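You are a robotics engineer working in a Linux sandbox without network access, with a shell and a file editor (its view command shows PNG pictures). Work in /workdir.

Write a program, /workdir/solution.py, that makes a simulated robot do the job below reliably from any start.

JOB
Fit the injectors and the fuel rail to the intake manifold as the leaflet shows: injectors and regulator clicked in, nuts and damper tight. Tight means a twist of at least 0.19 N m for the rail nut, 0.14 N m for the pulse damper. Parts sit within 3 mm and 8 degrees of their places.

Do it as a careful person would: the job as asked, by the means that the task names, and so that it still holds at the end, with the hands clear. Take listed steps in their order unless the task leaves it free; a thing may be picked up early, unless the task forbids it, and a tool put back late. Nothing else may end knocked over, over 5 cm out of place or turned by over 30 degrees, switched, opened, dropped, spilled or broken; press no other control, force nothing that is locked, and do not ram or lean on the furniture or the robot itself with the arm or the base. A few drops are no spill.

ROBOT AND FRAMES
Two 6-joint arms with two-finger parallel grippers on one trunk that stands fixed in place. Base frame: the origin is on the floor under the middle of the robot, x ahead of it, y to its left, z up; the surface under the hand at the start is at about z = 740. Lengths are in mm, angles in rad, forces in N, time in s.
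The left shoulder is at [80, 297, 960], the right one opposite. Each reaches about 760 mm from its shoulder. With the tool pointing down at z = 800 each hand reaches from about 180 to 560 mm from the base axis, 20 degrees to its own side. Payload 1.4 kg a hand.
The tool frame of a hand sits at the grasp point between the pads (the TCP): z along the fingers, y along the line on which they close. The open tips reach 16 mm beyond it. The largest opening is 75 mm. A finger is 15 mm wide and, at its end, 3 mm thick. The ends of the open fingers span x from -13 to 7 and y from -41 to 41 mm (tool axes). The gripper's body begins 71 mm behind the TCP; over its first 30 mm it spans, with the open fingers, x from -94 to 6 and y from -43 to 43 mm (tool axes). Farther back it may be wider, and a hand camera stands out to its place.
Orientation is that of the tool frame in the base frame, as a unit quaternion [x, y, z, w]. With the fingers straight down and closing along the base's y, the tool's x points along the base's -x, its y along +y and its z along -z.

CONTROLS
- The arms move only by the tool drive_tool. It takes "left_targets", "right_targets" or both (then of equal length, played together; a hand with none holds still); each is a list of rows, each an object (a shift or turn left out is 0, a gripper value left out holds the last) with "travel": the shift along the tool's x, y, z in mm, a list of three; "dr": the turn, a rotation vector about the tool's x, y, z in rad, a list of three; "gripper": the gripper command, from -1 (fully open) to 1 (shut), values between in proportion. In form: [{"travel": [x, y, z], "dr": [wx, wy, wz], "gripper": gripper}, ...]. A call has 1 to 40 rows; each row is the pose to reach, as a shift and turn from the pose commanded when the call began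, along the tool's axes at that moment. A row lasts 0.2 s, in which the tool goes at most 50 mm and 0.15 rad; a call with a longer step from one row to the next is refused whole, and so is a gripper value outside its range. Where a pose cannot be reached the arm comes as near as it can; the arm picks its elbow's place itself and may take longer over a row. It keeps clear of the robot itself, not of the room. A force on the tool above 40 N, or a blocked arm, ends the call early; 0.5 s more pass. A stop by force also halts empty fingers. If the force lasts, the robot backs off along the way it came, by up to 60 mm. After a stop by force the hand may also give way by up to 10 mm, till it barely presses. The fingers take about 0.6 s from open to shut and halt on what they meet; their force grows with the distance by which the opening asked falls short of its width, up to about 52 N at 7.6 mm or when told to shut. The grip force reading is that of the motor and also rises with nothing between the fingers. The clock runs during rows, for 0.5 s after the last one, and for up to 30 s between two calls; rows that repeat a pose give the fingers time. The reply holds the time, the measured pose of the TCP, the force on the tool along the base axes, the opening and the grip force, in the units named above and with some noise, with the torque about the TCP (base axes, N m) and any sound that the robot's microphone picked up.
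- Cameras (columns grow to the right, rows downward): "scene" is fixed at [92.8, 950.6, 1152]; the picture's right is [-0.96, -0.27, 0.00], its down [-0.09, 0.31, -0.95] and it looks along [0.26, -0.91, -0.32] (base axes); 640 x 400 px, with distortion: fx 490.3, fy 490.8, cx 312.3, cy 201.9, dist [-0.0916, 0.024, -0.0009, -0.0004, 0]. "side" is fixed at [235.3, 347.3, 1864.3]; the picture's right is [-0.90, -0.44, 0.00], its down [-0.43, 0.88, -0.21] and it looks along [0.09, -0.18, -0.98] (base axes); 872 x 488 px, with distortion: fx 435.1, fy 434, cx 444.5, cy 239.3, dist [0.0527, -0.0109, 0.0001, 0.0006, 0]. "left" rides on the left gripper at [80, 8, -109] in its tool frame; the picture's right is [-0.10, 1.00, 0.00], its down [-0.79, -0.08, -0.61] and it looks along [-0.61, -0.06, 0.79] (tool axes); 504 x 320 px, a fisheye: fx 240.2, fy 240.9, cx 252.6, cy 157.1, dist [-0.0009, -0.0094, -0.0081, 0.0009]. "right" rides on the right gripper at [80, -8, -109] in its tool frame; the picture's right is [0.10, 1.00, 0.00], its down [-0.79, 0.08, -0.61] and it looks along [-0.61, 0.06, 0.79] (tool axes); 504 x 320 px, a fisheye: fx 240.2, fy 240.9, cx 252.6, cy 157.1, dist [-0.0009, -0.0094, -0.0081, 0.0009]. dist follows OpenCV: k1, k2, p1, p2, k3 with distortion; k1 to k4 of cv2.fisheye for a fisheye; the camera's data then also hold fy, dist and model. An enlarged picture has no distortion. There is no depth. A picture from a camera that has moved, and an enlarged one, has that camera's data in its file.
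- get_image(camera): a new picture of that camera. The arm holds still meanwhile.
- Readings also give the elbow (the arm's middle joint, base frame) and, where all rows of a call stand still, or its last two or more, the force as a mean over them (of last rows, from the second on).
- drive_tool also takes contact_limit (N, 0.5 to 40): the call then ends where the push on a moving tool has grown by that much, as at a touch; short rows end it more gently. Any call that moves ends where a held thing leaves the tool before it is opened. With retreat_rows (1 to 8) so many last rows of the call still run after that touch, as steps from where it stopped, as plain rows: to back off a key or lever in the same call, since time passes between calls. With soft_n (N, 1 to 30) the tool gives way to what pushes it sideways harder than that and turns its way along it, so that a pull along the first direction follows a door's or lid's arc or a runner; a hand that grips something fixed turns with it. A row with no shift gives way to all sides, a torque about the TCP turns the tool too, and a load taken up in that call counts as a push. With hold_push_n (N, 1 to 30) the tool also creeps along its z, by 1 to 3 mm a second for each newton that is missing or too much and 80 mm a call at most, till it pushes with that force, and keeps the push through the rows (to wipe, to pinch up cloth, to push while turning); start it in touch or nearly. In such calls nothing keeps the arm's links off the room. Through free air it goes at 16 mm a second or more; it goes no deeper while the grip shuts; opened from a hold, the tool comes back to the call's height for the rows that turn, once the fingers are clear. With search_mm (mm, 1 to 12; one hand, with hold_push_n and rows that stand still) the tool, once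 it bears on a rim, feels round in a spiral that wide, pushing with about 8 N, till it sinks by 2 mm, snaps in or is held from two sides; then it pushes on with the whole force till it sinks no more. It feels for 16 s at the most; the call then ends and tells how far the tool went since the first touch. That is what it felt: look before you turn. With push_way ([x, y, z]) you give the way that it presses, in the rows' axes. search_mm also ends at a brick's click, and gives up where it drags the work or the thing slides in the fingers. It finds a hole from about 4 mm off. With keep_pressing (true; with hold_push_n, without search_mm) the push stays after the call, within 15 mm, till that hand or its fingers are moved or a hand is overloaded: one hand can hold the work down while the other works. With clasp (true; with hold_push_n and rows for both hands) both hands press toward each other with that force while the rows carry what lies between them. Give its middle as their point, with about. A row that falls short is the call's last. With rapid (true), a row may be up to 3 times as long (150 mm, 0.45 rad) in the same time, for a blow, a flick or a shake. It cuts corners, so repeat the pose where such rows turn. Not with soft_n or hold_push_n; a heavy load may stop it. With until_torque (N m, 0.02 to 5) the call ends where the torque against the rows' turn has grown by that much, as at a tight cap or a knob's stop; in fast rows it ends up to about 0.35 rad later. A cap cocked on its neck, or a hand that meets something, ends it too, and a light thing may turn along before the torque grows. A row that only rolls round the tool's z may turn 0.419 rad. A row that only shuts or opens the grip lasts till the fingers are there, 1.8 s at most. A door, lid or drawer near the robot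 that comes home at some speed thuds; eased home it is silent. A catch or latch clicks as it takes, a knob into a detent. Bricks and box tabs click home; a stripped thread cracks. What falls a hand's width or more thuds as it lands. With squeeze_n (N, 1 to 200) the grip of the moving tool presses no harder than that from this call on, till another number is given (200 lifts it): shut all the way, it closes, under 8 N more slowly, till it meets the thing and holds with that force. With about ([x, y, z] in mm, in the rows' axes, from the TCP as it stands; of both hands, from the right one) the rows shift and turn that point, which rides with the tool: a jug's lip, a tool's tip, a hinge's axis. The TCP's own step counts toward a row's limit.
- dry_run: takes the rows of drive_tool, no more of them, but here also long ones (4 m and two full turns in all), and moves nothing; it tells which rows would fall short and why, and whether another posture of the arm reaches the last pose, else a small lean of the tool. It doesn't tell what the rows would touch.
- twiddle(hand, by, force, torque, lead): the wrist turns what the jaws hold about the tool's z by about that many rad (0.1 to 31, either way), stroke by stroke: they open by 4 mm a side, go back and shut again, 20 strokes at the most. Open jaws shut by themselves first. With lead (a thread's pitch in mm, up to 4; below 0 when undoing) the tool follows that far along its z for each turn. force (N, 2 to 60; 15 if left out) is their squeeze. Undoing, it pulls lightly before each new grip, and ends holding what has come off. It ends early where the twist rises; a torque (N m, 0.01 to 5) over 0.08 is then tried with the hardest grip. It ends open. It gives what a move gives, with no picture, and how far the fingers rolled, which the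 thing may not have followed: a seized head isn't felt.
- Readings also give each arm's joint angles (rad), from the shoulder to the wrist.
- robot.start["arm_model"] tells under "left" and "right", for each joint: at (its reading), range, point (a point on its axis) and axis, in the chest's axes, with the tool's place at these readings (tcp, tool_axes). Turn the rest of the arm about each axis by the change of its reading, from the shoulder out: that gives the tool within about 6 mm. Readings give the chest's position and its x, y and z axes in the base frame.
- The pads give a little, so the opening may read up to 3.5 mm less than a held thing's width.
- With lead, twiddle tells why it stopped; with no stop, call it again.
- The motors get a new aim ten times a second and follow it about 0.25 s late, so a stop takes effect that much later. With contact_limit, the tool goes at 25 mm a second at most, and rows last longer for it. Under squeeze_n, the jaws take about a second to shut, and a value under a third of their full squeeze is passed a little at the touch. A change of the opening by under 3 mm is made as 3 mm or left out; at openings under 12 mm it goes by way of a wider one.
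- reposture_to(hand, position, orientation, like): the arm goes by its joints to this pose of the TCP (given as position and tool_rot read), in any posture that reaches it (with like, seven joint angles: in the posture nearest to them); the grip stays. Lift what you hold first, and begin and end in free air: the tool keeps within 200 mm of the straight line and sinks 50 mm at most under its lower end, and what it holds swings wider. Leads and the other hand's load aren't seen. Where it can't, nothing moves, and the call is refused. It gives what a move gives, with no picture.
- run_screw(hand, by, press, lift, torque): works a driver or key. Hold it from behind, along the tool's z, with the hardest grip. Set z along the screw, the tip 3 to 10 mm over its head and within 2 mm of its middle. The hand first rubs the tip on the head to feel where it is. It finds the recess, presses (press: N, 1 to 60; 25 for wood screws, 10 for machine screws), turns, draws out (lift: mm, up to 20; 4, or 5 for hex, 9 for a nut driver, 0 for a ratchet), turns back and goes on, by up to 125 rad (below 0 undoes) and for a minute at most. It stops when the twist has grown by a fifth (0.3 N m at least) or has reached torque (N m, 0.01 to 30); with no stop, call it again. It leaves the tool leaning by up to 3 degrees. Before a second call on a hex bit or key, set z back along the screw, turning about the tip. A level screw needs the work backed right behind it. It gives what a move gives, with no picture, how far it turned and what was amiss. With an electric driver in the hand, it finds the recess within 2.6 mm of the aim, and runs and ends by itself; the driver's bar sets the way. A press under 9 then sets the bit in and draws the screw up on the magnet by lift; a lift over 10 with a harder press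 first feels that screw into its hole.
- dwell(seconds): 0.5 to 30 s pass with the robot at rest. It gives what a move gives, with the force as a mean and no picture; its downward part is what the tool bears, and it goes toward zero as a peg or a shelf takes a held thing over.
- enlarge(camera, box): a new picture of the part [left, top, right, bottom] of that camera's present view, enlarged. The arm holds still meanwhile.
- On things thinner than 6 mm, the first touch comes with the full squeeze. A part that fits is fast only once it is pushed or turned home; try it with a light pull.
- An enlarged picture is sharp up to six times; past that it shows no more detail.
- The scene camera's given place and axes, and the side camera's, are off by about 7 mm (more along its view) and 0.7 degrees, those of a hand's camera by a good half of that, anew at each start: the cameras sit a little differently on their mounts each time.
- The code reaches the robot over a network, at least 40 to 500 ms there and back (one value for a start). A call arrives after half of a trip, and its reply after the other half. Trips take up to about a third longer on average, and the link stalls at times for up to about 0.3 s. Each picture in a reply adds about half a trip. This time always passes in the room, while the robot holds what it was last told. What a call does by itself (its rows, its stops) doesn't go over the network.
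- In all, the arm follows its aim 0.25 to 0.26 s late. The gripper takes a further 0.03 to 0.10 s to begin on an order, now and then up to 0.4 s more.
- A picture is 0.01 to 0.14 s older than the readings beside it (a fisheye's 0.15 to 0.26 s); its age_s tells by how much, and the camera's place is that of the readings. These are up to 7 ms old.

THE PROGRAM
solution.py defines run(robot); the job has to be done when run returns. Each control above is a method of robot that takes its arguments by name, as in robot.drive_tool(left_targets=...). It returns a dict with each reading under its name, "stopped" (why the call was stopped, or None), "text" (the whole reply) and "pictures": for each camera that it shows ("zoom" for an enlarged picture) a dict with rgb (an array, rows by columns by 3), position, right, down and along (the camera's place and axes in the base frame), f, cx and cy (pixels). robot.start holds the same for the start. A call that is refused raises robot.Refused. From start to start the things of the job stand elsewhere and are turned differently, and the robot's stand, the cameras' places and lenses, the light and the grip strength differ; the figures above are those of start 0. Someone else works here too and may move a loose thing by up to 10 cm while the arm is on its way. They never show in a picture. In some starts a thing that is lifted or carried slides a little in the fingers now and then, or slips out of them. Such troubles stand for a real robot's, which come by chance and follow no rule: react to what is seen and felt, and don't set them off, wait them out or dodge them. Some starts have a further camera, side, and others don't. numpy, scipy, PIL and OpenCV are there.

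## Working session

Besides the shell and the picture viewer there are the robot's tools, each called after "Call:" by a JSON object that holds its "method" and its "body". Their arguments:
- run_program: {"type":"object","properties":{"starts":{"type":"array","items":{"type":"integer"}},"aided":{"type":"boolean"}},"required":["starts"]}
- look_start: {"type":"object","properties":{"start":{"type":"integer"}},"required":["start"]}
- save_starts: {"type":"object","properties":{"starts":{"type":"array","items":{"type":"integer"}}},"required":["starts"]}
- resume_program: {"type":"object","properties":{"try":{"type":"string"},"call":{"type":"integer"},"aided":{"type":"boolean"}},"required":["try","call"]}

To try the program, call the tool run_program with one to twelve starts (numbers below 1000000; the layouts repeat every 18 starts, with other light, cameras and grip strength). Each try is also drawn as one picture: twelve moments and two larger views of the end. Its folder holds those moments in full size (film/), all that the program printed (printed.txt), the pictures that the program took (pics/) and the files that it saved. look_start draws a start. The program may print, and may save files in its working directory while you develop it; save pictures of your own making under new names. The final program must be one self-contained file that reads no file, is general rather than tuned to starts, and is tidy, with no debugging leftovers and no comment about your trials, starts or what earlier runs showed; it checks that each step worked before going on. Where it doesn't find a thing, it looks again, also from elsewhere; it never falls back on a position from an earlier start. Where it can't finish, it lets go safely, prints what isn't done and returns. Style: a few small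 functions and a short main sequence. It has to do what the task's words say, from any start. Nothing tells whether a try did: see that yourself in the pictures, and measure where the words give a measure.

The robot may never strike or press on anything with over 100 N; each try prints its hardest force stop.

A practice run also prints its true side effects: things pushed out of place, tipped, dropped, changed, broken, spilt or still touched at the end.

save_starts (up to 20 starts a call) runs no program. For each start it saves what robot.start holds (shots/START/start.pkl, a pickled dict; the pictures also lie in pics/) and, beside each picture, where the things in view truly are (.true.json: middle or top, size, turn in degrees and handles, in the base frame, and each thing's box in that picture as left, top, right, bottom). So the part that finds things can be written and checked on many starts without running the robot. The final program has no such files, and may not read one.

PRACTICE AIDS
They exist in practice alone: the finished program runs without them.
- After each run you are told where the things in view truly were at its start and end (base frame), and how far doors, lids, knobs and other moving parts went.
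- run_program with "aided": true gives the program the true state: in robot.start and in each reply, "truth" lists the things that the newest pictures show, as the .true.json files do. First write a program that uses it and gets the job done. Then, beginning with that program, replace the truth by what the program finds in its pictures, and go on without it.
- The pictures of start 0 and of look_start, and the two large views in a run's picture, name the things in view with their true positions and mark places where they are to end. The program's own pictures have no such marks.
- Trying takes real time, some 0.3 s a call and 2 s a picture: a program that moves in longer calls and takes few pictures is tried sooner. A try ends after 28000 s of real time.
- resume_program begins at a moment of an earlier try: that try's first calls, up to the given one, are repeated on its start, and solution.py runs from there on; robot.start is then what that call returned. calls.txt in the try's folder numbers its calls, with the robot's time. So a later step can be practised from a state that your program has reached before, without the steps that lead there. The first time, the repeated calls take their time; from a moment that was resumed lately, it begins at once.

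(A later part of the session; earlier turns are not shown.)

```bash
cd /workdir; grep -E 'SURVEY|TROUBLE|FITTED|LOOK_FOR|PUT_AWAY|SET_DOWN|PRESS_FLAT|SHOVE|!!|GAVE|LEFT|shoved' runs/061_start74/log.txt | cut -c1-260; echo; grep -E 'SURVEY|TROUBLE|FITTED|LOOK_FOR|PUT_AWAY|SET_DOWN|PRESS_FLAT|SHOVE|!!|GAVE|LEFT' runs/062_start76/log.txt runs/063_start81/log.txt | cut -c1-260
```

```text
[ 486   256] SHOVE [802.57 449.41 752.28] 20.98574249064867 [-120.    0.    0.] with load
[ 499   267]     shoved l F [ 4.3  0.1 -0.2] gap 9.8 load [149.8 397.8  63.5] z[-0.53 -0.58  0.62] x[-0.41 -0.47 -0.78]
[ 499   267] TROUBLE the injector has been shifted  <shove <shove <take_easiest <fetch <insert <fit_part <fit_next <persist
[ 601   346]    !! drive_tool None {} ['heard: snap']
[ 612   355] FITTED injector 895s cpu 37s mem 238M
[ 612   355] LOOK_FOR injector [721.68 451.36 750.55]
[ 682   425] SHOVE [771.98 457.19 750.33] 50.811553761218015 [-155.21   64.29    0.  ] with load
[ 691   440]     shoved l F [ 0.4 -0.4  0.8] gap 9.8 load [ 83.9 450.3  64.1] z[-0.31 -0.84  0.45] x[-0.72 -0.11 -0.69]
[ 691   440] TROUBLE the injector has been shifted  <shove <shove <take_easiest <fetch <insert <fit_part <fit_next <persist
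[ 780   517]    !! drive_tool None {} ['heard: snap']
[ 791   527] FITTED injector 1171s cpu 72s mem 263M
[ 791   527] LOOK_FOR injector [662.03 503.32 751.01]
[ 814   545] TROUBLE the injector is not where it was  <look <grip <pick_up <take_easiest <fetch <insert <fit_part <fit_next <persist
[ 819   547] LOOK_FOR injector [535.18 233.62 756.35]
[ 848   564] TROUBLE the left arm falls short  <follow <follow_ <slide <lift <pick_up <take_easiest <fetch <insert <fit_part <fit_next <persist
[ 893   608]    !! drive_tool None {} ['heard: snap']
[ 904   617] FITTED injector 1356s cpu 94s mem 263M
[ 916   623] TROUBLE the injector is not where it was  <look <grip <pick_up <take_easiest <fetch <insert <fit_part <fit_next <persist
[ 921   625] LOOK_FOR injector [529.9  235.24 760.12]
[1134   901] TROUBLE no further injector is to be found  <look_for <fit_next <persist
[1139   903] LOOK_FOR injector None
[1169   931] TROUBLE the injector is not where it was  <look <grip <pick_up <take_easiest <fetch <insert <fit_part <fit_next <persist
[1174   933] LOOK_FOR injector [527.72 236.97 762.05]
[1279  1090]    !! drive_tool stopped in row 1 (right hand): the force on the tool passed its limit at 40 N (the readings are from after the stop); the commanded pose is now the measured one {} ['stops so far: 1, the hardest at 40 N', 'stopped in row 1 (right 
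[1279  1090] TROUBLE the right arm was stopped on its way  <follow <follow_ <settle <slide <line_up <enter <insert <fit_part <fit_next <persist
[1338  1135] TROUBLE the seal has left its port  <check_seal <sight_load <line_up <enter <insert <fit_part <fit_next <persist
[1345  1142] PUT_AWAY right
[1352  1153] LOOK_FOR seal [579.97   7.85 789.1 ]
[1368  1166] TROUBLE the seal is not where it was  <look <grip <pick_up <take_easiest <fetch <insert <fit_part <fit_next <persist
[1373  1169] LOOK_FOR seal [471.2  27.3 751. ]
[1400  1184] TROUBLE the seal cannot be brought to its place as it lies  <fetch <insert <fit_part <fit_next <persist
[1404  1187] PUT_AWAY left
[1411  1199] LOOK_FOR seal [492.02 -94.33 753.86]
[1431  1212] GAVE UP the seal is not where it was
[1431  1212] LEFT ['seal', 'injector', 'spacer', 'rail', 'nut', 'regulator', 'damper']

runs/062_start76/log.txt:[1023   444] TROUBLE x 
runs/062_start76/log.txt:[1029   447] LOOK_FOR rail [385.77 -36.01 943.91]
runs/062_start76/log.txt:[1151   575] FITTED rail 1519s cpu 45s mem 217M
runs/062_start76/log.txt:[1151   575] LEFT ['nut', 'regulator', 'damper']
runs/063_start81/log.txt:[1304   690] TROUBLE the rail is not where it was 
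runs/063_start81/log.txt:[1310   692] LOOK_FOR rail [356.37 -13.3  763.95]
runs/063_start81/log.txt:[1334   719]    !! drive_tool None {} ['heard: pop']
runs/063_start81/log.txt:[1463   827] FITTED rail 2247s cpu 32s mem 219M
runs/063_start81/log.txt:[1463   827] LEFT ['injector', 'nut', 'regulator', 'damper']
```

```bash
cd /workdir; cat src/a_geometry.py src/b_models.py src/c_view.py
```

```text
"""Fits seals, injectors, spacers, fuel rail, nuts, regulator and damper to the intake manifold.

Lengths are in mm, angles in rad, and poses are 4 x 4 matrices in the base frame.
"""
import contextlib
import functools
import itertools
import re

import cv2
import numpy as np
from scipy import ndimage
from scipy.spatial import ConvexHull
from scipy.spatial.transform import Rotation

# ---------------------------------------------------------------- geometry

X, Y, Z = np.eye(3)
TIP = 4.0
norm = np.linalg.norm


def unit(v):
    v = np.asarray(v, float)
    return v / np.maximum(norm(v, axis=-1, keepdims=True), 1e-9)


def turn(vector):
    return cv2.Rodrigues(np.asarray(vector, float))[0]


def turns(axis, angles):
    """Turns about one axis, by each of the angles."""
    cross, a = np.cross(np.eye(3), axis), np.asarray(angles)[..., None, None]
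    return np.eye(3) + np.sin(a) * cross + (1 - np.cos(a)) * (cross @ cross)


def turn_vector(rot):
    return Rotation.from_matrix(rot[..., :3, :3]).as_rotvec()


def pose(place=(0, 0, 0), rot=np.eye(3)):
    out = np.zeros(np.broadcast_shapes(np.shape(place)[:-1], np.shape(rot)[:-2]) + (4, 4))
    out[..., :3, :3], out[..., :3, 3], out[..., 3, 3] = rot, place, 1
    return out


def upright(place, yaw=0.0):
    return pose(place, turn(Z * yaw))


def inverse(t):
    return np.linalg.inv(t)


def apply(t, points):
    """The points, carried by a pose or by each of many."""
    shift = t[:3, 3] if t.ndim == 2 else t[..., None, :3, 3]
    return np.asarray(points, float) @ np.swapaxes(t[..., :3, :3], -1, -2) + shift


def shifted(t, shift):
    return pose(t[..., :3, 3] + shift, t[..., :3, :3])


def turned(t, vector, point):
    """The pose t, turned about a point of the frame that it is given in."""
    rot = turn(vector)
    return pose(point + rot @ (t[:3, 3] - point), rot @ t[:3, :3])


def nudged(t, step):
    """The pose t, shifted and turned along its own axes."""
    return t @ pose(step[:3], turn(step[3:]))


def difference(a, b):
    """The shift and turn along a's axes that lead to b."""
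    d = inverse(a) @ b
    return np.concatenate([d[..., :3, 3], turn_vector(d)], -1)


def frame(place, z_axis, x_hint):
    z_axis = unit(z_axis)
    x_axis = unit(x_hint - z_axis * (z_axis @ x_hint))
    return pose(place, np.c_[x_axis, np.cross(z_axis, x_axis), z_axis])


def angle(a, b):
    return float(np.arccos(np.clip(unit(a) @ unit(b), -1, 1)))


def wrap(a, period=2 * np.pi):
    return (a + period / 2) % period - period / 2


def yaw_of(t):
    return float(np.arctan2(t[1, 0], t[0, 0]))


def spaced(length, step):
    count = max(1, int(length / step))
    return (np.arange(count) + 0.5) / count


def grid(*axes):
    return np.stack(np.meshgrid(*axes, indexing="ij"), -1).reshape(-1, len(axes))


class Tube:
    """A cylinder or cone along the z of its own frame, with an optional bore."""

    def __init__(self, z0, z1, r0, r1=None, bore=0.0, at=np.eye(4), colour=None, edges="01s"):
        self.z0, self.z1, self.r0, self.r1 = z0, z1, r0, r0 if r1 is None else r1
        self.bore, self.at, self.back, self.colour, self.edges = bore, at, inverse(at), colour, edges
        r = max(self.r0, self.r1)
        self.corners = apply(at, grid([-r, r], [-r, r], [z0, z1]))
        self.middle, self.reach = self.corners.mean(0), np.hypot((z1 - z0) / 2, r)

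    def distance(self, points):
        p = apply(self.back, points)
        r, z = np.hypot(p[..., 0], p[..., 1]), p[..., 2]
        side = r - self.r0 - (self.r1 - self.r0) * np.clip((z - self.z0) / (self.z1 - self.z0), 0, 1)
        if self.bore:
            side = np.maximum(side, self.bore - r)
        end = np.maximum(self.z0 - z, z - self.z1)
        return np.minimum(np.maximum(side, end), 0) + np.hypot(np.maximum(side, 0), np.maximum(end, 0))

    def outline(self, eye, step):
        """Points and tangents of the rims (edges 0 and 1) and of the sides as the eye sees them (s)."""
        points, tangents = [np.zeros((0, 3))], [np.zeros((0, 3))]
        for key, z, outer in (("0", self.z0, self.r0), ("1", self.z1, self.r1)):
            for r in (outer, self.bore):
                if r and key in self.edges:
                    a = 2 * np.pi * spaced(max(2 * np.pi * round(r), 12 * step), step)
                    points.append(np.c_[r * np.cos(a), r * np.sin(a), np.full(len(a), z)])
                    tangents.append(np.c_[-np.sin(a), np.cos(a), 0 * a])
        e = apply(self.back, eye)
        level = self.r0 + (self.r1 - self.r0) * (e[2] - self.z0) / (self.z1 - self.z0)
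        if "s" in self.edges and abs(level) < np.hypot(e[0], e[1]):
            for sign in (-1, 1):
                a = np.arctan2(e[1], e[0]) + sign * np.arccos(level / np.hypot(e[0], e[1]))
                out = np.array([np.cos(a), np.sin(a), 0])
                p, q = out * self.r0 + Z * self.z0, out * self.r1 + Z * self.z1
                s = spaced(round(self.z1 - self.z0), step)[:, None]
                points.append(p + s * (q - p))
                tangents.append(unit(q - p) + 0 * s)
        return apply(self.at, np.vstack(points)), np.vstack(tangents) @ self.at[:3, :3].T


class Box:
    """A box between two corners in its own frame."""

    def __init__(self, low, high, at=np.eye(4), colour=None, edges="xyz"):
        self.half = (np.array(high, float) - low) / 2
        self.at = at @ pose(low + self.half)
        self.back, self.colour, self.edges = inverse(self.at), colour, edges
        self.corners = apply(self.at, grid(*np.c_[-self.half, self.half]))
        self.middle, self.reach = self.at[:3, 3], norm(self.half)

    def distance(self, points):
        d = np.abs(apply(self.back, points)) - self.half
        return np.minimum(d.max(-1), 0) + norm(np.maximum(d, 0), axis=-1)

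    def outline(self, eye, step):
        """Points and tangents of the edges along the named axes."""
        points, tangents = [np.zeros((0, 3))], [np.zeros((0, 3))]
        for k in ["xyz".index(key) for key in self.edges]:
            s = 2 * spaced(round(2 * self.half[k]), step) - 1
            for a, b in itertools.product((-1, 1), repeat=2):
                points.append(np.roll(np.c_[s, a + 0 * s, b + 0 * s], k, axis=1) * self.half)
                tangents.append(np.tile(np.eye(3)[k], (len(s), 1)))
        return apply(self.at, np.vstack(points)), np.vstack(tangents) @ self.at[:3, :3].T


class Hull:
    """The convex solid round some corners; its edges are the given pairs of them."""

    def __init__(self, corners, edges=(), colour=None):
        self.corners, self.edges, self.colour = np.array(corners, float), list(edges), colour
        self.planes = np.unique(ConvexHull(self.corners).equations.round(6), axis=0)
        self.middle = (self.corners.min(0) + self.corners.max(0)) / 2
        self.reach = norm(self.corners - self.middle, axis=1).max()

    def distance(self, points):
        return (points @ self.planes[:, :3].T + self.planes[:, 3]).max(-1)

    def outline(self, eye, step):
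        points, tangents = [np.zeros((0, 3))], [np.zeros((0, 3))]
        for p, q in (self.corners[list(pair)] for pair in self.edges):
            s = spaced(round(norm(q - p)), step)[:, None]
            points.append(p + s * (q - p))
            tangents.append(unit(q - p) + 0 * s)
        return np.vstack(points), np.vstack(tangents)


def hexagon(z0, z1, flats, colour=None):
    """A hexagonal prism with two of its corners on the x axis."""
    corners = [turn(Z * k * np.pi / 3) @ [flats / 3 ** 0.5, 0, z] for z in (z0, z1) for k in range(6)]
    return Hull(corners, [e for k in range(6) for e in ((k, k + 6), (k + 6, (k + 1) % 6 + 6))], colour)


class Shape(list):
    """The solids that a thing is made of. Its tips are the middles of balls in the ends of its thin rods."""

    def __init__(self, *solids):
        super().__init__(solids)
        self.boxes = np.array([[solid.corners.min(0), solid.corners.max(0)] for solid in solids])
        self.low, self.high = self.boxes[:, 0].min(0), self.boxes[:, 1].max(0)
        self.middle, self.reach = (self.low + self.high) / 2, norm(self.high - self.low) / 2
        self.tips = np.reshape([apply(solid.at, Z * (solid.z1 - TIP)) for solid in solids
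                                if isinstance(solid, Tube) and 2 < solid.r1 < 6], (-1, 3))

    def distance(self, points, limit=1e3):
        """How far the points lie outside, up to a limit."""
        out = np.full(len(points), float(limit))
        for solid, (low, high) in zip(self, self.boxes):
            near = np.flatnonzero(((points > low - limit) & (points < high + limit)).all(1))
            if len(near):
                out[near] = np.minimum(out[near], solid.distance(points[near]))
        return out

    def skin(self, step):
        """Points on the surface, about a step apart."""
        points = grid(*[np.linspace(a - 1, b + 1, int((b - a) / step) + 2) for a, b in zip(self.low, self.high)])
        points = points[np.abs(self.distance(points)) < 0.6 * step]
        for _ in range(4):
            away = np.transpose([self.distance(points + e) - self.distance(points - e) for e in np.eye(3) * 0.05])
            points = points - unit(away) * self.distance(points)[:, None]
        return points

    def hides(self, points, eye):
        """Which of the points the shape hides from the eye; both are given in its frame."""
        out = np.zeros(len(points), bool)
        rays, length = unit(eye - points), norm(eye - points, axis=1)
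        for solid in [self] + self:
            along = ((solid.middle - points) * rays).sum(1)
            miss = norm(points + along[:, None] * rays - solid.middle, axis=1)
            live = np.flatnonzero(~out & (miss < solid.reach) & (along > -solid.reach) & (along < length + solid.reach))
            if solid is self:
                if not len(live):
                    break
                continue
            gone = np.maximum(along[live] - solid.reach, 0.8)
            while len(live):
                d = solid.distance(points[live] + gone[:, None] * rays[live])
                out[live[d < -0.15]] = True
                gone = gone + np.maximum(d, 0.7 + 0.03 * np.minimum(gone, 50))
                keep = (d >= -0.15) & (gone < np.minimum(along[live] + solid.reach, length[live]))
                live, gone = live[keep], gone[keep]
        return out


# ---------------------------------------------------------------- the things, as solids

TABLE = 740.0
TO_X, TO_Y, DOWN = pose(rot=turn(Y * np.pi / 2)), pose(rot=turn(-X * np.pi / 2)), turn(Y * np.pi)
PORTS = np.array([[0, y, 0] for y in (132.0, 44.0, -44.0, -132.0)])
STUDS = np.array([[26, y, 0] for y in (88.0, -88.0)])
SOCKET, NIPPLE = np.array([0, -160.0, 0]), np.array([0, 160.0, 0])
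PORT_FLOOR, PORT_TOP, BOSS_TOP, RAIL_SEAT, STUD_TOP, BOARD_TOP = 42.5, 47.0, 97.0, 102.7, 148.0, 26.0
PINCH = np.array([1.0, 0, 10.0])


@functools.lru_cache(maxsize=None)
def fingers(gap):
    tip = [[7, 0, 15.5], [7, 2.75, 15.5], [9.6, 6.7, -16], [7, 0, -16], [-5, 0, 15.5], [-5, 2.75, 15.5],
           [-23.4, 0.2, -8], [-15, 5.7, -16]]
    blade = [[7, 0, -16], [9.6, 6.7, -16], [12.6, 19.7, -52], [7, 2.2, -52], [-23.4, 0.2, -8], [-41.6, 1.6, -28],
             [-50, 8, -52], [-50, 12, -52]]
    root = [[-41, 2, -29], [-41, 7, -30], [-93, 3, -51], [-93, 16, -52], [-93, 3, -63], [-93, 22, -63], [7, 3, -63],
            [10, 23, -63], [7, 3, -52], [10, 20, -52]]
    pieces = (tip, [(0, 1), (1, 2), (0, 4), (4, 6)]), (blade, [(1, 2), (4, 5)]), (root, [])
    return Shape(*[Hull((corners + Y * (gap / 2 + 0.2)) * [1, side, 1], edges)
                   for corners, edges in pieces for side in (1, -1)], Box([-95, -44, -88], [12, 44, -63], edges=""))


HAND_BODY = Shape(Tube(-195, -88, 29, at=pose([-43, 0, 0])), Box([-126, -29, -205], [-70, 29, -150]),
                  Box([-20, -9, -124], [80, 9, -116]), Box([75, -19, -133], [101, 19, -107]))
STAND = Shape(Box([-70, -432, 700], [170, 432, 865]), Tube(865, 1900, 45))
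# From the manifold: the walls and the next workplace, and the corners of parts of the table between them.
ROOM = [Shape(Box(low, high)) for low, high in (
    ([-700, -700, -100], [700, -590, 900]), ([550, -700, -100], [700, 1200, 900]),
    ([-110, 525, 0], [120, 700, 65]), ([-200, 700, 0], [400, 1200, 350]))]
WORKPLACE, INNER_TABLE = ([-197, -560], [440, 530]), ([-185, -540], [250, 510])


class Kind:
    """What is known of a kind of thing.

    It is gripped across its spine's z at one of the stations (height, width), from one of so many sides.
    Twins are the turns that leave it as it is; rests are the poses in which it lies on a level.
    """

    def __init__(self, name, *solids, stations=(), sides=1, spine=np.eye(4), twins=(np.eye(4),), rests=(np.eye(4),),
                 squeeze=200):
        self.name, self.shape, self.squeeze = name, Shape(*solids), squeeze
        self.stations, self.sides, self.spine = stations, sides, spine
        self.twins, self.rests = np.array(twins), rests
        self.colour = next((solid.colour for solid in solids if solid.colour), None)
        self.unpainted = [Shape(solid) for solid in solids if not solid.colour]

    def paint(self):
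        """Some points within the parts that have the kind's colour."""
        painted = Shape(*[solid for solid in self.shape if solid.colour])
        points = np.random.default_rng(0).uniform(painted.low, painted.high, (4000, 3))
        return points[painted.distance(points) < 0][:50]

    def skin(self):
        return self.shape.skin(np.clip(self.shape.reach / 7, 4, 12))


def spun(count):
    return pose(rot=turns(Z, np.arange(count) * 2 * np.pi / count))


def either_way_up(height):
    return np.concatenate([spun(24), spun(24) @ pose(Z * height, DOWN)])


def lying(height, slope=0.0, roll=0.0):
    """The pose of a thing whose z points along x and rises by the slope."""
    return pose(Z * height, turn(Y * (np.pi / 2 - slope)) @ turn(Z * roll))


MANIFOLD = Kind(
    "manifold",
    Box([-40, -196, 0], [148, 196, 5], edges="xy"), Box([-39.5, -60.4, 5], [-23.7, 60.4, 5.3], edges="xy"),
    Box([-21, -169, 5], [21, 169, 37], edges=""), Tube(-182, 150, 30, at=pose([112, 0, 37.6]) @ TO_Y, edges=""),
    *[Tube(37, PORT_TOP, 16.5, bore=11.5, at=pose(p), edges="1") for p in PORTS],
    *[Tube(0, 95, 15, at=frame(p + Z * 21, [100, -0.12 * p[1], 15], Z), edges="") for p in PORTS],
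    *[Tube(45, BOSS_TOP, 12.5, 10.5, at=pose(p), edges="1s") for p in STUDS],
    *[Tube(BOSS_TOP, STUD_TOP - 1, 3.9, at=pose(p), edges="s") for p in STUDS],
    *[Tube(STUD_TOP - 1, STUD_TOP, 3.9, 2.9, at=pose(p), edges="1") for p in STUDS],
    *[Tube(5, 9.5, 5.5, at=pose([x, y, 0]), edges="1") for x in (-29, 137) for y in (-185, 185)])
SEAL_BOARD = Kind(
    "seal board", Box([-105, -65, 0], [105, 65, BOARD_TOP], colour="wood"),
    *[Tube(20, BOARD_TOP, 5.5, at=pose([x, y, 0]), edges="1") for x in (-10, 62) for y in (-32, 32)])
FITTINGS_BOARD = Kind(
    "fittings board", Box([-105, -75, 0], [105, 75, BOARD_TOP], colour="wood"),
    Tube(20, BOARD_TOP, 5.5, at=pose([70, 43, 0]), edges="1"))
RAIL_REST = Kind("rail rest", Box([-24, -110, 0], [24, 110, 8], colour="wood"),
                 *[Box([-20, y - 18, 8], [20, y + 18, 28], colour="wood") for y in (-88, 88)], twins=spun(2))
LEAFLET = Kind("leaflet", Box([0, -215, 0], [2, 215, 305], at=pose(rot=turn(Y * 0.45)), colour="white", edges="yz"))
DRIVER = Kind("nut driver", Tube(0, 30, 8, edges=""), Tube(30, 106, 14, colour="yellow", edges="1s"), twins=spun(24))
SEAL = Kind(
    "seal", Tube(0.8, 12.2, 11, bore=5.1, colour="orange"), Tube(0, 13, 10.2, bore=5.9, colour="orange", edges="01"),
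    stations=[(13, 22), (10, 22)], twins=either_way_up(13), rests=[np.eye(4), lying(11)], squeeze=6)
SPACER = Kind(
    "spacer", Tube(0, 34, 9.3, bore=5.1, colour="black"),
    stations=[(27, 18.6), (19, 18.6)], twins=either_way_up(34), rests=[np.eye(4), lying(9.3)])
NUT = Kind(
    "nut", Tube(0, 1.2, 8.5, colour="gold", edges="1"), hexagon(1.2, 10, 13, "gold"), Tube(9, 10, 4.15, edges="1"),
    stations=[(10.5, 13)], twins=spun(6), rests=[np.eye(4), lying(8.3, -0.22, np.pi / 6)])
DAMPER = Kind(
    "damper", Tube(0, 10, 10.5, edges=""), Tube(10, 11.7, 14.3, 15.7, edges=""), Tube(11.7, 23.3, 15.7),
    Tube(23.3, 25, 15.7, 14.3, edges=""), Tube(25, 28.3, 7.7, colour="dark", edges="0s"), Tube(28.3, 30, 7.7, 6.5, edges="1s"),
    stations=[(20, 31.4)], twins=spun(24), rests=[np.eye(4), lying(15.7)])
INJECTOR = Kind(
    "injector", Tube(0, 1.2, 3.3, 4.4, edges="0"), Tube(1.2, 19.7, 4.4, edges="s"), Tube(19.7, 34.2, 8.1, edges="0s"),
    Tube(34.2, 62.8, 10, colour="green"), Tube(62.8, 72.3, 5.2, edges="s"), Tube(72.3, 75.8, 5.5),
    Tube(75.8, 80, 5.2, 3.5, edges="1s"),
    Box([-5.6, -7.6, 0], [5.6, 7.6, 26.5], at=pose(Z * 43.3, turn(-Y * 1.14)), colour="green"),
    stations=[(27, 16.2), (40, 20), (56, 20), (74, 11)], sides=16,
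    rests=[lying(10, 0, side * 1.47) for side in (1, -1)])
REGULATOR = Kind(
    "regulator", Tube(0, 1, 3.9, 4.9, edges="0"), Tube(1, 10.2, 4.9, colour="gold", edges="s"),
    Tube(10.2, 12.75, 12.8, 15.2, edges="01s"), Tube(12.75, 21.1, 15.2, colour="gold", edges="s"),
    Tube(21.1, 25, 17.5, colour="gold"), Tube(25, 40.5, 14.2, colour="gold", edges="1s"),
    Tube(40.5, 43, 14.2, 11.4, edges="1s"), Tube(10, 32.5, 2.4, at=pose(Z * 36.4) @ TO_X, colour="gold", edges="1s"),
    stations=[(23, 35), (35, 28.4)], sides=16,
    rests=[lying(23, -0.23, roll) for roll in np.linspace(1.2, 2 * np.pi - 1.2, 9)] + [pose(Z * 43, DOWN)])
# The rail's square bar looks the same after any of eight turns, so only its other parts tell how the rail lies.
BAR = [Tube(-180, 180, 1.2, at=pose(p) @ TO_Y, colour="red", edges="s") for p in grid([-8.5, 8.5], [0], [15.8, 32.6])]
BAR_TURNS = [pose(Z * 24.2, roll) @ end @ pose(-Z * 24.2) for roll in turns(Y, np.arange(4) * np.pi / 2) for end in spun(2)]
RAIL = Kind(
    "rail", Box([-9.7, -180, 15.8], [9.7, 180, 32.6], colour="red", edges="z"),
    Box([-8.5, -180, 14.6], [8.5, 180, 33.8], colour="red", edges="x"), *BAR,
    *[Box(p + [-16.3, -13, 28.5], p + [13.2, 13, 33.8], colour="red") for p in STUDS],
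    *[Tube(28.5, 33.8, 4.7, at=pose(p), edges="1") for p in STUDS],
    *[Tube(0, 14.6, 9.6, at=pose(p), colour="red", edges="0s") for p in PORTS],
    Tube(33.8, 45, 9.8, bore=5.5, at=pose(SOCKET), edges="1s"),
    Tube(33.8, 37.1, 9, at=pose(NIPPLE), edges="1s"), Tube(37.1, 47, 4.7, at=pose(NIPPLE), edges=""),
    stations=[(y, 20) for y in (0, -18, 18)], sides=4, spine=pose(Z * 24) @ TO_Y,
    rests=[pose(Z * z, turn(Y * roll)) for z, roll in ((14, 0), (0, 0), (10, -1.57), (7, 0.77), (45.5, 2.78))])


class Thing:
    """A thing in the room. While an arm holds it, hold is its pose in that tool's frame.

    Sunk is how far it must rise to be out of its seat, and caught tells that it is on its thread.
    """

    def __init__(self, kind, at):
        self.kind, self.shape, self.rest = kind, kind.shape, at
        self.arm, self.hold, self.seat = None, None, None
        self.sunk, self.caught, self.fitted = 0.0, False, False

    @property
    def at(self):
        return self.arm.at @ self.hold if self.arm else self.rest

    @property
    def middle(self):
        return apply(self.at, self.shape.middle)

    def put(self, at):
        """Takes note that the thing is seen at a pose."""
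        if self.arm:
            self.arm.at = at @ inverse(self.hold)
        else:
            self.rest = at


# ---------------------------------------------------------------- pictures

# An edge of a strongly coloured part shows that colour on one side: these weigh red, green and blue for it.
PAINTS = {"orange": [0.85, -0.3, -0.55], "green": [-0.85, 1.4, -0.55], "red": [1.0, -0.9, -0.1]}


class View:
    """A picture with its lens and the camera's pose (x right, y down, z along the view)."""

    def __init__(self, picture):
        self.rgb = np.ascontiguousarray(picture["rgb"])
        self.model = picture.get("model", "pinhole")
        self.dist = np.asarray(picture.get("dist", np.zeros(5)), float)
        self.focal = np.array([picture["f"], picture.get("fy", picture["f"])], float)
        self.centre = np.array([picture["cx"], picture["cy"]], float)
        self.size = np.array(self.rgb.shape[1::-1])
        self.given = frame(picture["position"], picture["along"], np.asarray(picture["right"], float))
        self.at = self.given
        self.smooth = cv2.GaussianBlur(np.log(self.rgb.astype(np.float32) + 12), (0, 0), 0.8)

    def pixels(self, local):
        """Where points given in the camera's frame show."""
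        k, flat, z = self.dist, local[..., :2], local[..., 2:]
        r = np.maximum(norm(flat, axis=-1, keepdims=True), 1e-9)
        if self.model == "fisheye":
            a = np.minimum(np.arctan2(r, z), 1.45)
            return flat / r * a * np.polyval([k[3], k[2], k[1], k[0], 1], a * a) * self.focal + self.centre
        flat = flat / np.maximum(z, 0.2 * r)
        r2 = np.minimum((flat ** 2).sum(-1, keepdims=True), 2.0)
        skew = 2 * flat * (flat @ k[[3, 2]])[..., None] + r2 * k[[3, 2]]
        return (flat * (1 + k[0] * r2 + k[1] * r2 ** 2) + skew) * self.focal + self.centre

    def project(self, points):
        return self.pixels(apply(inverse(self.at), points))

    def rays(self, pixels):
        flat = (np.asarray(pixels, float).reshape(-1, 1, 2) - self.centre) / self.focal
        if self.model == "fisheye":
            flat = cv2.fisheye.undistortPoints(flat, np.eye(3), self.dist)
        else:
            flat = cv2.undistortPoints(flat, np.eye(3), self.dist)
        return unit(np.c_[flat[:, 0], np.ones(len(flat))]) @ self.at[:3, :3].T

    def on_level(self, pixels, z):
        rays = self.rays(pixels)
        return self.at[:3, 3] + rays * ((z - self.at[2, 3]) / np.minimum(rays[:, 2:], -1e-3))

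    def inside(self, pixels, margin=0):
        ok = ((pixels >= margin) & (pixels <= self.size - 1 - margin)).all(-1)
        if self.model == "fisheye":
            ok &= norm(pixels - self.centre, axis=-1) < 0.485 * self.size[0] - margin
        return ok


def sample(image, pixels):
    p = pixels.astype(np.float32)
    return cv2.remap(image, p[..., 0], p[..., 1], cv2.INTER_LINEAR, borderMode=cv2.BORDER_REPLICATE)


class Outline:
    """The edges of a shape that a view shows, as points. The shape's pose is given in the camera's frame."""

    def __init__(self, view, shape, local, screens=(), step=None):
        self.view, self.shape, self.eye = view, shape, inverse(local)[:3, 3]
        parts = [solid.outline(self.eye, step or np.clip(shape.reach / 40, 0.7, 2.5)) for solid in shape]
        points, tangents = (np.vstack([part[i] for part in parts]) for i in (0, 1))
        index = np.flatnonzero(view.inside(view.pixels(apply(local, points)), 3))
        for screen, at in [(shape, local), *screens]:
            if len(index):
                back = inverse(at)
                index = index[~screen.hides(apply(back @ local, points[index]), back[:3, 3])]
        self.points, self.tangents = points[index], tangents[index]
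        owners = np.repeat(range(len(shape)), [len(part[0]) for part in parts])[index]
        self.paint = np.array([PAINTS.get(solid.colour, 0 * X) for solid in shape])[owners]
        self.telling = np.array([solid not in BAR for solid in shape])[owners]
        self.scale = view.focal[0] / norm(self.points - self.eye, axis=1)
        self.place(local)

    def holds_for(self, local):
        return angle(inverse(local)[:3, 3] - self.shape.middle, self.eye - self.shape.middle) < 0.03

    def place(self, local):
        self.origin = self.view.pixels(apply(local, self.points))
        self.along = unit(self.view.pixels(apply(local, self.points + 0.1 * self.tangents)) - self.origin)
        self.normal = self.along[:, ::-1] * [1, -1]

    def moved(self, local):
        return ((self.view.pixels(apply(local, self.points)) - self.origin) * self.normal).sum(-1)

    def search(self, span):
        """For each point, the picture's edges within a span: their offsets and strengths, and how sharply to aim."""
        if not len(self.points):
            return np.zeros((0, 4)), np.zeros((0, 4)), np.zeros(0)
        span = np.clip(span * np.median(self.scale), 3, 60)
        steps = np.arange(-int(span) - 2, int(span) + 3)
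        line = self.origin[:, None] + steps[None, :, None] * self.normal[:, None]
        profile = sum(sample(self.view.smooth, line + k * self.along[:, None]) for k in (-1.5, 0, 1.5)) / 3
        slope = norm(profile[:, 2:] - profile[:, :-2], axis=-1) * self.view.inside(line[:, 1:-1], 1)
        before, here, after = slope[:, :-2], slope[:, 1:-1], slope[:, 2:]
        tinge = ndimage.maximum_filter1d(((profile - self.view.arm.grey) * self.paint[:, None]).sum(-1), 7)[:, 2:-2]
        painted = np.where(self.paint.any(1)[:, None], np.clip(tinge / 0.2 - 0.5, 0.05, 1), 1)
        peaks = np.where((here > before) & (here >= after), here * painted, 0)
        exact = steps[2:-2] + 0.5 * (before - after) / np.minimum(before - 2 * here + after, -1e-6)
        best = np.argsort(-peaks, axis=1)[:, :4]
        peaks = np.take_along_axis(peaks, best, 1)
        strength = peaks ** 2 / (peaks ** 2 + 0.15 ** 2) * np.sqrt(peaks / (peaks[:, :1] + 1e-6))
        return np.take_along_axis(exact, best, 1) * (peaks > 0), strength, np.full(len(peaks), max(span / 5.5, 0.75))


def fit(place, spread, spans, start=None):
    """Adjusts numbers, which are zero give or take their spread, till shapes lie on the pictures' edges.

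    place(numbers) lists (view, shape, its pose in the camera's frame, what may hide it). Edges are sought
    within each of the spans in turn. Returns the numbers, their covariance and the outlines, each with
    the sureness of its points.
    """
    spread, eye = np.asarray(spread, float), np.eye(len(spread))
    x, outlines = np.zeros(len(spread)) if start is None else start / spread, itertools.repeat(None)
    for span in spans:
        items = place(x * spread)
        outlines = [old if old and old.holds_for(item[2]) else Outline(*item) for old, item in zip(outlines, items)]
        for outline, item in zip(outlines, items):
            outline.place(item[2])
        offset, strength, sharp = (np.concatenate(column) for column in zip(*[o.search(span) for o in outlines]))
        varied = np.array([[item[2] for item in place((x + e) * spread)] for e in eye * 1e-3])
        slope = np.hstack([outline.moved(varied[:, i]) for i, outline in enumerate(outlines)]).T * 1e3
        play, move = 0.2 * np.concatenate([outline.scale for outline in outlines]), np.zeros(len(x))
        for width in np.geomspace(2.6, 1, 10)[:, None] * sharp:
            gap = offset - (slope @ move)[:, None]
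            share = strength * np.exp(-0.5 * (gap / width[:, None]) ** 2)
            sure = share.sum(1) / (share.sum(1) + 0.15)
            weight = 0.5 * sure / (width ** 2 + play ** 2)
            stiffness = slope.T @ (slope * weight[:, None]) + eye
            move += np.linalg.solve(stiffness, slope.T @ (weight * (share * gap).sum(1) / (share.sum(1) + 1e-9)) - x - move)
        x = x + move
    for outline, part in zip(outlines, np.split(sure, np.cumsum([len(outline.points) for outline in outlines]))):
        outline.sure = part
    return x * spread, np.linalg.inv(stiffness) * np.outer(spread, spread), outlines
```

```bash
cd /workdir; cat src/d_arm.py src/e_routes.py
```

```text
# ---------------------------------------------------------------- arms

LINKS, BEND, TCP = np.array([264.0, 252.2, 73.7]), 0.2404, np.array([43.0, 0, 167.0])
LOW = np.array([-2.5, -1.536, 0.035, -1.536, -1.536, -2.059])
HIGH = np.array([2.5, 2.059, 3.054, 1.536, 1.536, 2.059])
# An arm's lasting errors (its shoulder's pose, its joints' zeros, its hand's pose), and those that change as it moves.
ERRORS = np.r_[[12] * 3, [0.02] * 3, [0.015] * 3, [0.06] * 3, [1.5] * 3, [0.007] * 3]
WANDER = np.r_[[1.3] * 3, [0.005] * 3]
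STIFFNESS, FLEX = np.array([300e3, 370e3, 370e3, 11e3, 11e3, 11e3]), 0.22


class Trouble(Exception):
    """A step has not worked out. The weight is how much of the patience for that step it takes."""

    def __init__(self, what, weight=1):
        super().__init__(what)
        self.weight = weight


class Lost(Trouble):
    """A thing has to be laid down, if it is held, and looked for anew."""

    def __init__(self, thing, why="is not where it was"):
        super().__init__(f"the {thing.kind.name} {why}")
        self.thing = thing


def chain(q):
    """The joints' places and the tool's pose, from the shoulder's axis, at the joint angles q."""
    yaw, slopes = turns(Z, q[..., 0]), np.cumsum(q[..., 1:4], -1) - [0, BEND, 0]
    steps = np.stack([np.sin(slopes), 0 * slopes, np.cos(slopes)], -1) * LINKS[:, None]
    points = (np.cumsum(steps, -2) + 20 * X) @ np.swapaxes(yaw, -1, -2)
    rot = yaw @ turns(Y, slopes[..., 2]) @ turns(X, q[..., 4]) @ turns(Z, q[..., 5])
    return points, pose(points[..., 2, :] + rot @ TCP, rot)


def joint_angles(tool):
    """The angles that bring the tool there; the arm is straight where that is too far."""
    wrist = tool[..., :3, 3] - tool[..., :3, :3] @ TCP
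    yaw = np.arctan2(wrist[..., 1], wrist[..., 0])
    rot = turns(Z, -yaw) @ tool[..., :3, :3]
    slope = wrap(np.arctan2(rot[..., 0, 2], rot[..., 2, 2]) - 2.3) + 2.3
    out = np.hypot(wrist[..., 0], wrist[..., 1]) - 20 - LINKS[2] * np.sin(slope)
    up = wrist[..., 2] - LINKS[2] * np.cos(slope)
    elbow = np.arccos(np.clip((out ** 2 + up ** 2 - LINKS[0] ** 2 - LINKS[1] ** 2) / (2 * LINKS[0] * LINKS[1]), -1, 1))
    shoulder = np.arctan2(out, up) - np.arctan2(LINKS[1] * np.sin(elbow), LINKS[0] + LINKS[1] * np.cos(elbow))
    return np.stack([yaw, shoulder, elbow + BEND, slope - shoulder - elbow - BEND,
                     np.arcsin(np.clip(-rot[..., 1, 2], -1, 1)), np.arctan2(rot[..., 1, 0], rot[..., 1, 1])], -1)


class Arm:
    """An arm with its camera. It learns how its true pose differs from the readings."""

    def __init__(self, robot, side, things):
        self.robot, self.side, self.things, self.sign = robot, side, things, 1 if side == "left" else -1
        self.shoulder = pose([60, 300 * self.sign, 960])
        self.unlearn()
        self.other, self.load, self.grey, self.mishaps = None, None, np.zeros(3), []
        self.shut, self.sounds = False, []
        self.note(robot.start)
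        self.whole = View(robot.start["pictures"][side])
        self.mount = self.given_mount = inverse(self.read) @ self.whole.given

    def unlearn(self):
        self.error, self.doubt, self.wander = np.zeros(len(ERRORS)), np.diag(ERRORS ** 2), np.zeros(6)

    def note(self, reply):
        self.reply, self.gap = reply, reply[self.side + "_finger_gap"]
        self.force, self.moment = (np.array(reply[self.side + key]) for key in ("_force", "_moment"))
        self.set_read(pose(reply[self.side + "_position"], Rotation.from_quat(reply[self.side + "_tool_rot"]).as_matrix()))
        self.sounds += [(sound, self.at[:3, 3]) for line in re.findall("heard:.*", reply["text"])
                        for sound in re.findall("snap|pop", line)]
        return reply

    def set_read(self, read):
        self.read, self.q = read, joint_angles(inverse(self.shoulder) @ read)
        self.at = self.tool(self.q)

    def base(self):
        return nudged(self.shoulder, self.error[:6])

    def tool(self, q, error=None):
        """The tool's true pose where the joints read q."""
        e = self.error if error is None else error
        return nudged(nudged(self.shoulder, e[:6]) @ chain(q + e[6:12])[1], e[12:] + self.wander)

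    def angles(self, tools):
        """What the joints read where the tool truly has these poses."""
        hand = nudged(np.eye(4), self.error[12:] + self.wander)
        return joint_angles(inverse(self.base()) @ tools @ inverse(hand)) - self.error[6:12]

    def leeway(self, q):
        """How far the joints are from their stops, and the arm from being straight, where its errors grow."""
        straight = (q[..., 2] - BEND - 0.15 - 5 * max(0, abs(self.error[9]) - 0.045)) / 2
        return np.minimum(np.minimum(np.minimum(q - LOW, HIGH - q).min(-1), straight), 1.3 - np.abs(q[..., 4]))

    def shyness(self, tools):
        """A cost for poses near those where the arm has had a mishap."""
        return sum(8 * np.exp(-(((tools - mishap) / [0.4, 0.4, 0.4, 50]) ** 2).sum((-1, -2))) for mishap in self.mishaps)

    def slope(self):
        """How the camera's pose changes with each error."""
        here = self.at @ self.mount
        return np.array([difference(here, self.tool(self.q, self.error + e) @ self.mount) / e.sum()
                         for e in np.diag(ERRORS * 1e-3)]).T

    def root(self):
        """The camera's pose is off by this matrix times standard numbers."""
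        slope = self.slope()
        return 1.5 * np.linalg.cholesky(slope @ self.doubt @ slope.T + np.diag(WANDER ** 2))

    def learn(self, camera, doubt):
        """Takes in a measured pose of the camera. What the lasting errors leave open, or is a surprise, holds only nearby."""
        before, noise, self.wander = self.error, doubt + np.diag(WANDER ** 2), np.zeros(6)
        for _ in range(3):
            self.at = self.tool(self.q)
            slope = self.slope()
            miss, expected = difference(self.at @ self.mount, camera) + slope @ (self.error - before), slope @ self.doubt @ slope.T
            surprise = max(1, miss @ np.linalg.solve(expected + noise, miss) / 20)
            gain = self.doubt @ slope.T @ np.linalg.inv(expected + noise * surprise ** 2)
            self.error = before + gain @ miss
        self.doubt = self.doubt - gain @ slope @ self.doubt + np.diag((0.005 * ERRORS) ** 2)
        for _ in range(2):
            self.wander = self.wander + difference(self.tool(self.q), camera @ inverse(self.mount))
        self.at = self.tool(self.q)

    def forget(self, q):
        """Lets the error that holds only nearby fade for a move to the angles q."""
        self.wander = self.wander * np.exp(-(norm(q - self.q) / 0.7) ** 2)
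        self.at = self.tool(self.q)

    def drive(self, path, **options):
        """Plays the joint angles of a path as rows; tells whether the call was stopped."""
        steps = difference(self.read, self.shoulder @ chain(np.asarray(path))[1])
        rows = [dict(travel=step[:3].tolist(), dr=step[3:].tolist()) for step in steps]
        try:
            return self.note(self.robot.drive_tool(**{self.side + "_targets": rows}, **options))["stopped"]
        except self.robot.Refused as refusal:
            raise Trouble(f"a move of the {self.side} arm was refused: {refusal}") from None

    def follow(self, path, pace=1.0):
        """Goes through a dense path of joint angles in free air."""
        reads = self.shoulder @ chain(path)[1]
        steps = difference(reads[:-1], reads[1:])
        rows = np.r_[0, np.cumsum(np.maximum(norm(steps[:, :3], axis=1) / 38, norm(steps[:, 3:], axis=1) / 0.115))] / pace
        marks = np.linspace(0, max(rows[-1] - 0.2, 0), int(rows[-1]) + 2)[1:]
        marks = np.r_[marks, rows[-1]] if rows[-1] > 0.4 else rows[-1:]
        path = np.transpose([np.interp(marks, rows, column) for column in path.T])
        for chunk in np.array_split(path, len(path) // 20 + 1):
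            before = norm(self.force)
            if self.drive(chunk) or norm(self.force) > max(before, 24):
                raise Trouble(f"the {self.side} arm was stopped on its way")
            if "out of reach" in self.reply["text"] and norm(self.at[:3, 3] - self.tool(chunk[-1])[:3, 3]) > 15:
                raise Trouble(f"the {self.side} arm falls short")

    def line(self, target):
        step = difference(self.at, target)
        return self.angles(np.array([nudged(self.at, step * s) for s in np.linspace(0, 1, 12)]))

    def slide(self, target, pace=1.0, within=None):
        """Goes straight to a pose, then corrects till it is within so many mm, or gives way if it touches something."""
        self.follow(self.line(target), pace)
        if within:
            self.settle(target, within)

    def settle(self, target, within):
        for _ in range(4):
            miss = difference(self.at, target)
            if norm(self.force) > 12:
                return self.follow(self.line(shifted(self.at, unit(self.force) * 2)))
            if norm(miss[:3]) < within and norm(miss[3:]) < within / 60:
                return
            self.follow(self.line(target))

    def push(self, force, seconds=1.0):
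        """Creeps straight down, or up for a force under zero, by about a mm a second for each newton that is missing."""
        rows, way = [{}] * int(np.clip(seconds * 5, 2, 40)), -np.sign(force) * self.at[2, :3]
        self.note(self.robot.drive_tool(**{self.side + "_targets": rows}, hold_push_n=abs(force), push_way=way.tolist()))

    def press(self, point, force):
        """Presses straight down at a point for a moment.

        Each soft joint is aimed as far beyond its place as it gives way under that force.
        """
        local = apply(inverse(self.at), point)
        levers = np.array([apply(self.tool(self.q + e), local)[2] - point[2] for e in np.eye(6) * 1e-4]) * 1e4
        beyond = self.angles(shifted(self.at, -Z * FLEX * force)) - self.q - force * levers / STIFFNESS
        self.drive(self.q + np.outer(np.interp(range(1, 18), [0, 8, 12, 17], [0, 1, 1, 0]), beyond))

    def clicked(self):
        """Whether the last that was heard is the snap of a part going in."""
        return bool(self.sounds) and self.sounds[-1][0] == "snap"

    def jaws(self, gap, squeeze=200):
        rows, self.shut = [dict(gripper=float(np.clip(1 - gap / 37.5, -1, 1)))], not gap
        self.note(self.robot.drive_tool(**{self.side + "_targets": rows}, squeeze_n=squeeze))

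    def rest(self, seconds=0.5):
        self.note(self.robot.dwell(seconds=seconds))

    def picture(self, point=None, size=None):
        """The camera's whole picture, or the enlarged part that is size mm wide at a point."""
        if point is None:
            view = self.whole = View(self.robot.get_image(camera=self.side)["pictures"][self.side])
        else:
            local = apply(inverse(self.at @ self.mount), point)
            half = np.clip(self.whole.focal[0] * size / 2 / norm(local), 42, 150)
            middle = np.clip(self.whole.pixels(local), half, self.whole.size - half)
            box = np.r_[middle - half, middle + half].round().astype(int).tolist()
            view = View(self.robot.enlarge(camera=self.side, box=box)["pictures"]["zoom"])
        self.set_read(view.given @ inverse(self.given_mount))
        view.at, view.arm = self.at @ self.mount, self
        view.hand = [(fingers(round(self.gap)), inverse(self.mount))]
        return view


# ---------------------------------------------------------------- keeping clear of things

def margin(points):
    """The room that the hand needs at points in its frame: the more, the farther from the fingertips."""
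    return np.clip(0.06 * norm(points - PINCH, axis=-1) - 1, 0, 9)


@functools.lru_cache(maxsize=None)
def hand_skin():
    """Points on the shut hand, the room that each needs, and how each moves with the gap."""
    jaws = np.vstack([Shape(*fingers(0)[:2]).skin(6), Shape(*fingers(0)[2:6]).skin(15)])
    points = np.vstack([jaws, Shape(fingers(0)[6], *HAND_BODY).skin(22)])
    return points, margin(points), np.sign(points) * Y / 2 * (np.arange(len(points)) < len(jaws))[:, None]


def hand_points(gap):
    points, needs, travel = hand_skin()
    return points + travel * gap, needs


def arm_solids(arm, q, gap):
    """The arm as a list of shapes with their poses; its links include the room that the robot keeps round them."""
    joints = np.vstack([[0, 0, -90], chain(q + arm.error[6:12])[0]])
    links = Shape(*[Tube(-45, norm(b - a) + 45, 70, at=frame(a, b - a, Y + 0.1)) for a, b in zip(joints, joints[1:])])
    return [(links, arm.base()), (HAND_BODY, arm.tool(q)), (fingers(round(gap)), arm.tool(q))]


def obstacles(arm, but=None, other=True):
    """What the arm must keep clear of, as shapes with their poses."""
    out = [(thing.shape, thing.at) for thing in arm.things if thing is not but and thing.arm is not arm]
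    out += [(STAND, arm.base() @ inverse(arm.shoulder))] + [(shape, arm.things[0].at) for shape in ROOM]
    return out + (arm_solids(arm.other, arm.other.q, arm.other.gap) if other else [])


def clearance(points, needs, solids, limit=25.0, floor=TABLE):
    """For each set of points, the least room to spare; up to a limit."""
    room = np.minimum((points[..., 2] - floor - needs).min(-1), limit)
    needs = np.broadcast_to(needs, points.shape[1])
    middle = points.mean(1)
    reach = (norm(points - middle[:, None], axis=-1) + needs).max(1)
    for shape, at in solids:
        back = inverse(at)
        outside = norm(np.maximum(np.abs(apply(back, middle) - shape.middle) - shape.high + shape.middle, 0), axis=1)
        near = np.flatnonzero((outside < reach + limit) & (room > -3))
        if len(near):
            local = apply(back, points[near].reshape(-1, 3))
            spare = np.maximum(shape.low - local, local - shape.high).max(1) - np.tile(needs, len(near))
            close = spare < np.repeat(room[near], len(needs))
            spare[close] = shape.distance(local[close], limit + needs.max()) - np.tile(needs, len(near))[close]
            room[near] = np.minimum(room[near], spare.reshape(len(near), -1).min(1))
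    return room


def own_room(joints, tools):
    """How much room the camera and the fingertips leave to the arm's own shoulder and upper arm."""
    shares = np.linspace(0, 1, 8)[:, None]
    limb = np.concatenate(np.broadcast_arrays(joints[:, :1] * shares, -90 * Z * shares), 1)
    return norm(apply(tools, [[88, 0, -120], PINCH])[:, :, None] - limb[:, None], axis=-1).min((1, 2)) - 80


def room_for(arm, q, gap, solids, load=None):
    """The clearance of the arm, and of what it holds, at each of many joint angles."""
    if len(q) > 400:
        return np.concatenate([room_for(arm, part, gap, solids, load) for part in np.array_split(q, len(q) // 200)])
    joints, tools = chain(q + arm.error[6:12])
    own, tools = own_room(joints, tools), arm.base() @ tools @ nudged(np.eye(4), arm.error[12:] + arm.wander)
    hand, needs = hand_points(gap)
    if load:
        hand, needs = np.vstack([hand, apply(load.hold, load.kind.skin)]), np.r_[needs, np.zeros(len(load.kind.skin))]
    links = np.concatenate([joints[:, :1] + np.linspace(0, 1, 7)[:, None] * (joints[:, 1:2] - joints[:, :1]),
                            joints[:, 2:]], 1)
    tips = apply(inverse(tools), np.vstack([apply(at, shape.tips) for shape, at in solids] + [0 * Z]))
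    spare = Shape(*fingers(round(gap)), *HAND_BODY).distance(tips.reshape(-1, 3), 38).reshape(len(q), -1) - TIP - margin(tips)
    return np.min([own, spare.min(1), clearance(apply(tools, hand), needs, solids),
                   clearance(apply(arm.base(), links), 42.0, solids)], 0)


def reachable(q):
    return np.clip(q, LOW + 0.08 + np.eye(6)[2] * 0.36, HIGH - 0.08)


def home(arm):
    return pose([270, 390 * arm.sign, 1010], turn(Z * 0.4 * arm.sign) @ DOWN @ turn(-Y * 0.1))


def detours(arm, target):
    """Lists of joint angles to pass on the way to a pose, the shortest first."""
    def raised(tool, lift):
        return reachable(arm.angles(shifted(tool, Z * lift)))

    yield []
    for lift in (25, 60, 110, 180):
        level = max(arm.at[2, 3], target[2, 3]) + lift
        ends = [raised(tool, level - tool[2, 3]) for tool in (arm.at, target)]
        yield from (ends[:1], ends[1:], ends, [raised(arm.at, lift), raised(target, lift)])
    yield [raised(arm.at, 60), arm.angles(home(arm)), raised(target, 60)]
    chance = np.random.default_rng(0)
    for _ in range(60):
        backs = [raised(tool @ pose(-Z * chance.uniform(0, 60)), chance.uniform(0, 120)) for tool in (arm.at, target)]
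        yield [backs[0], reachable((backs[0] + backs[1]) / 2 + chance.normal(0, 0.35, 6)), backs[1]]


def route(arm, target):
    """A dense path of joint angles to a pose that keeps clear of everything, if there is one."""
    solids, best = obstacles(arm), (-8, None)
    for stops in detours(arm, target):
        stops = [arm.q, *stops, arm.angles(target)]
        path = np.vstack([arm.q] + [np.linspace(a, b, int(norm(b - a) / 0.04) + 3)[1:] for a, b in zip(stops, stops[1:])])
        room = room_for(arm, path, arm.gap, solids, arm.load)
        gone = np.r_[0, np.cumsum(norm(np.diff(chain(path)[1][:, :3, 3], axis=0), axis=1))]
        wanted = np.minimum(np.minimum(room[0] + 0.15 * gone, room[-1] + 0.15 * (gone[-1] - gone)) - 2, 18)
        best = max(best, ((room - wanted).min(), path), key=lambda pair: pair[0])
        if best[0] >= 0:
            break
    return best[1]


def move(arm, target):
    arm.forget(arm.angles(target))
    path = route(arm, target)
    if path is None:
        raise Trouble(f"the {arm.side} arm finds no free way")
    arm.mishaps.append(target)
    arm.follow(path)
    if norm(arm.force) > 14:
        raise Trouble(f"the {arm.side} arm has met something")
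    arm.mishaps.pop()


def park(arm):
    if norm(arm.at[:3, 3] - home(arm)[:3, 3]) > 30:
        move(arm, home(arm))


def unseen(arm, points, eye, but=None):
    """Which of the points are hidden from the eye."""
    return np.any([shape.hides(apply(inverse(at), points), apply(inverse(at), eye))
                   for shape, at in obstacles(arm, but)], axis=0)


def vantages(arm, point, distance, slope, tried, but):
    """Poses from which the arm's camera sees the point well, and from another side than those tried."""
    yaw, fall, away = grid(np.arange(-2.2, 2.3, 0.2), np.arange(0.35, 1.6, 0.12), distance * np.array([1, 1.3, 1.7, 2.2])).T
    rays = np.c_[np.cos(fall) * np.cos(yaw), np.cos(fall) * np.sin(yaw), -np.sin(fall)]
    rots = turns(Z, yaw) @ DOWN @ turns(Y, fall - 1.26)
    eyes = point - rays * away[:, None]
    tools = pose(eyes - rots @ arm.mount[:3, 3], rots)
    q = arm.angles(tools)
    cost = np.abs(fall - slope) + 2 * np.log(away / distance) + 0.2 * np.abs(q[:, 4:]).sum(1) + 0.1 * norm(q - arm.q, axis=1)
    cost += arm.shyness(tools) + sum(2 * (rays @ unit(point - eye)) ** 4 for eye in tried)
    order = np.array([i for i in np.argsort(cost) if arm.leeway(q[i]) > 0.08][:300], int)
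    if len(order):
        order = order[room_for(arm, q[order], arm.gap, obstacles(arm), arm.load) > 20][:60]
    hidden = [unseen(arm, point + grid([-8, 0, 8], [-8, 0, 8], [-4, 6]), eyes[i], but).mean() for i in order]
    return tools[order[np.argsort(cost[order] + 5 * np.array(hidden))]]


def go_and_see(arm, point, distance, slope, tried=(), but=None):
    """Takes the arm's camera to where it sees the point; tells whether it could."""
    for target in vantages(arm, point, distance, slope, tried, but)[:15:3]:
        if route(arm, target) is not None:
            move(arm, target)
            return True
    return False
```

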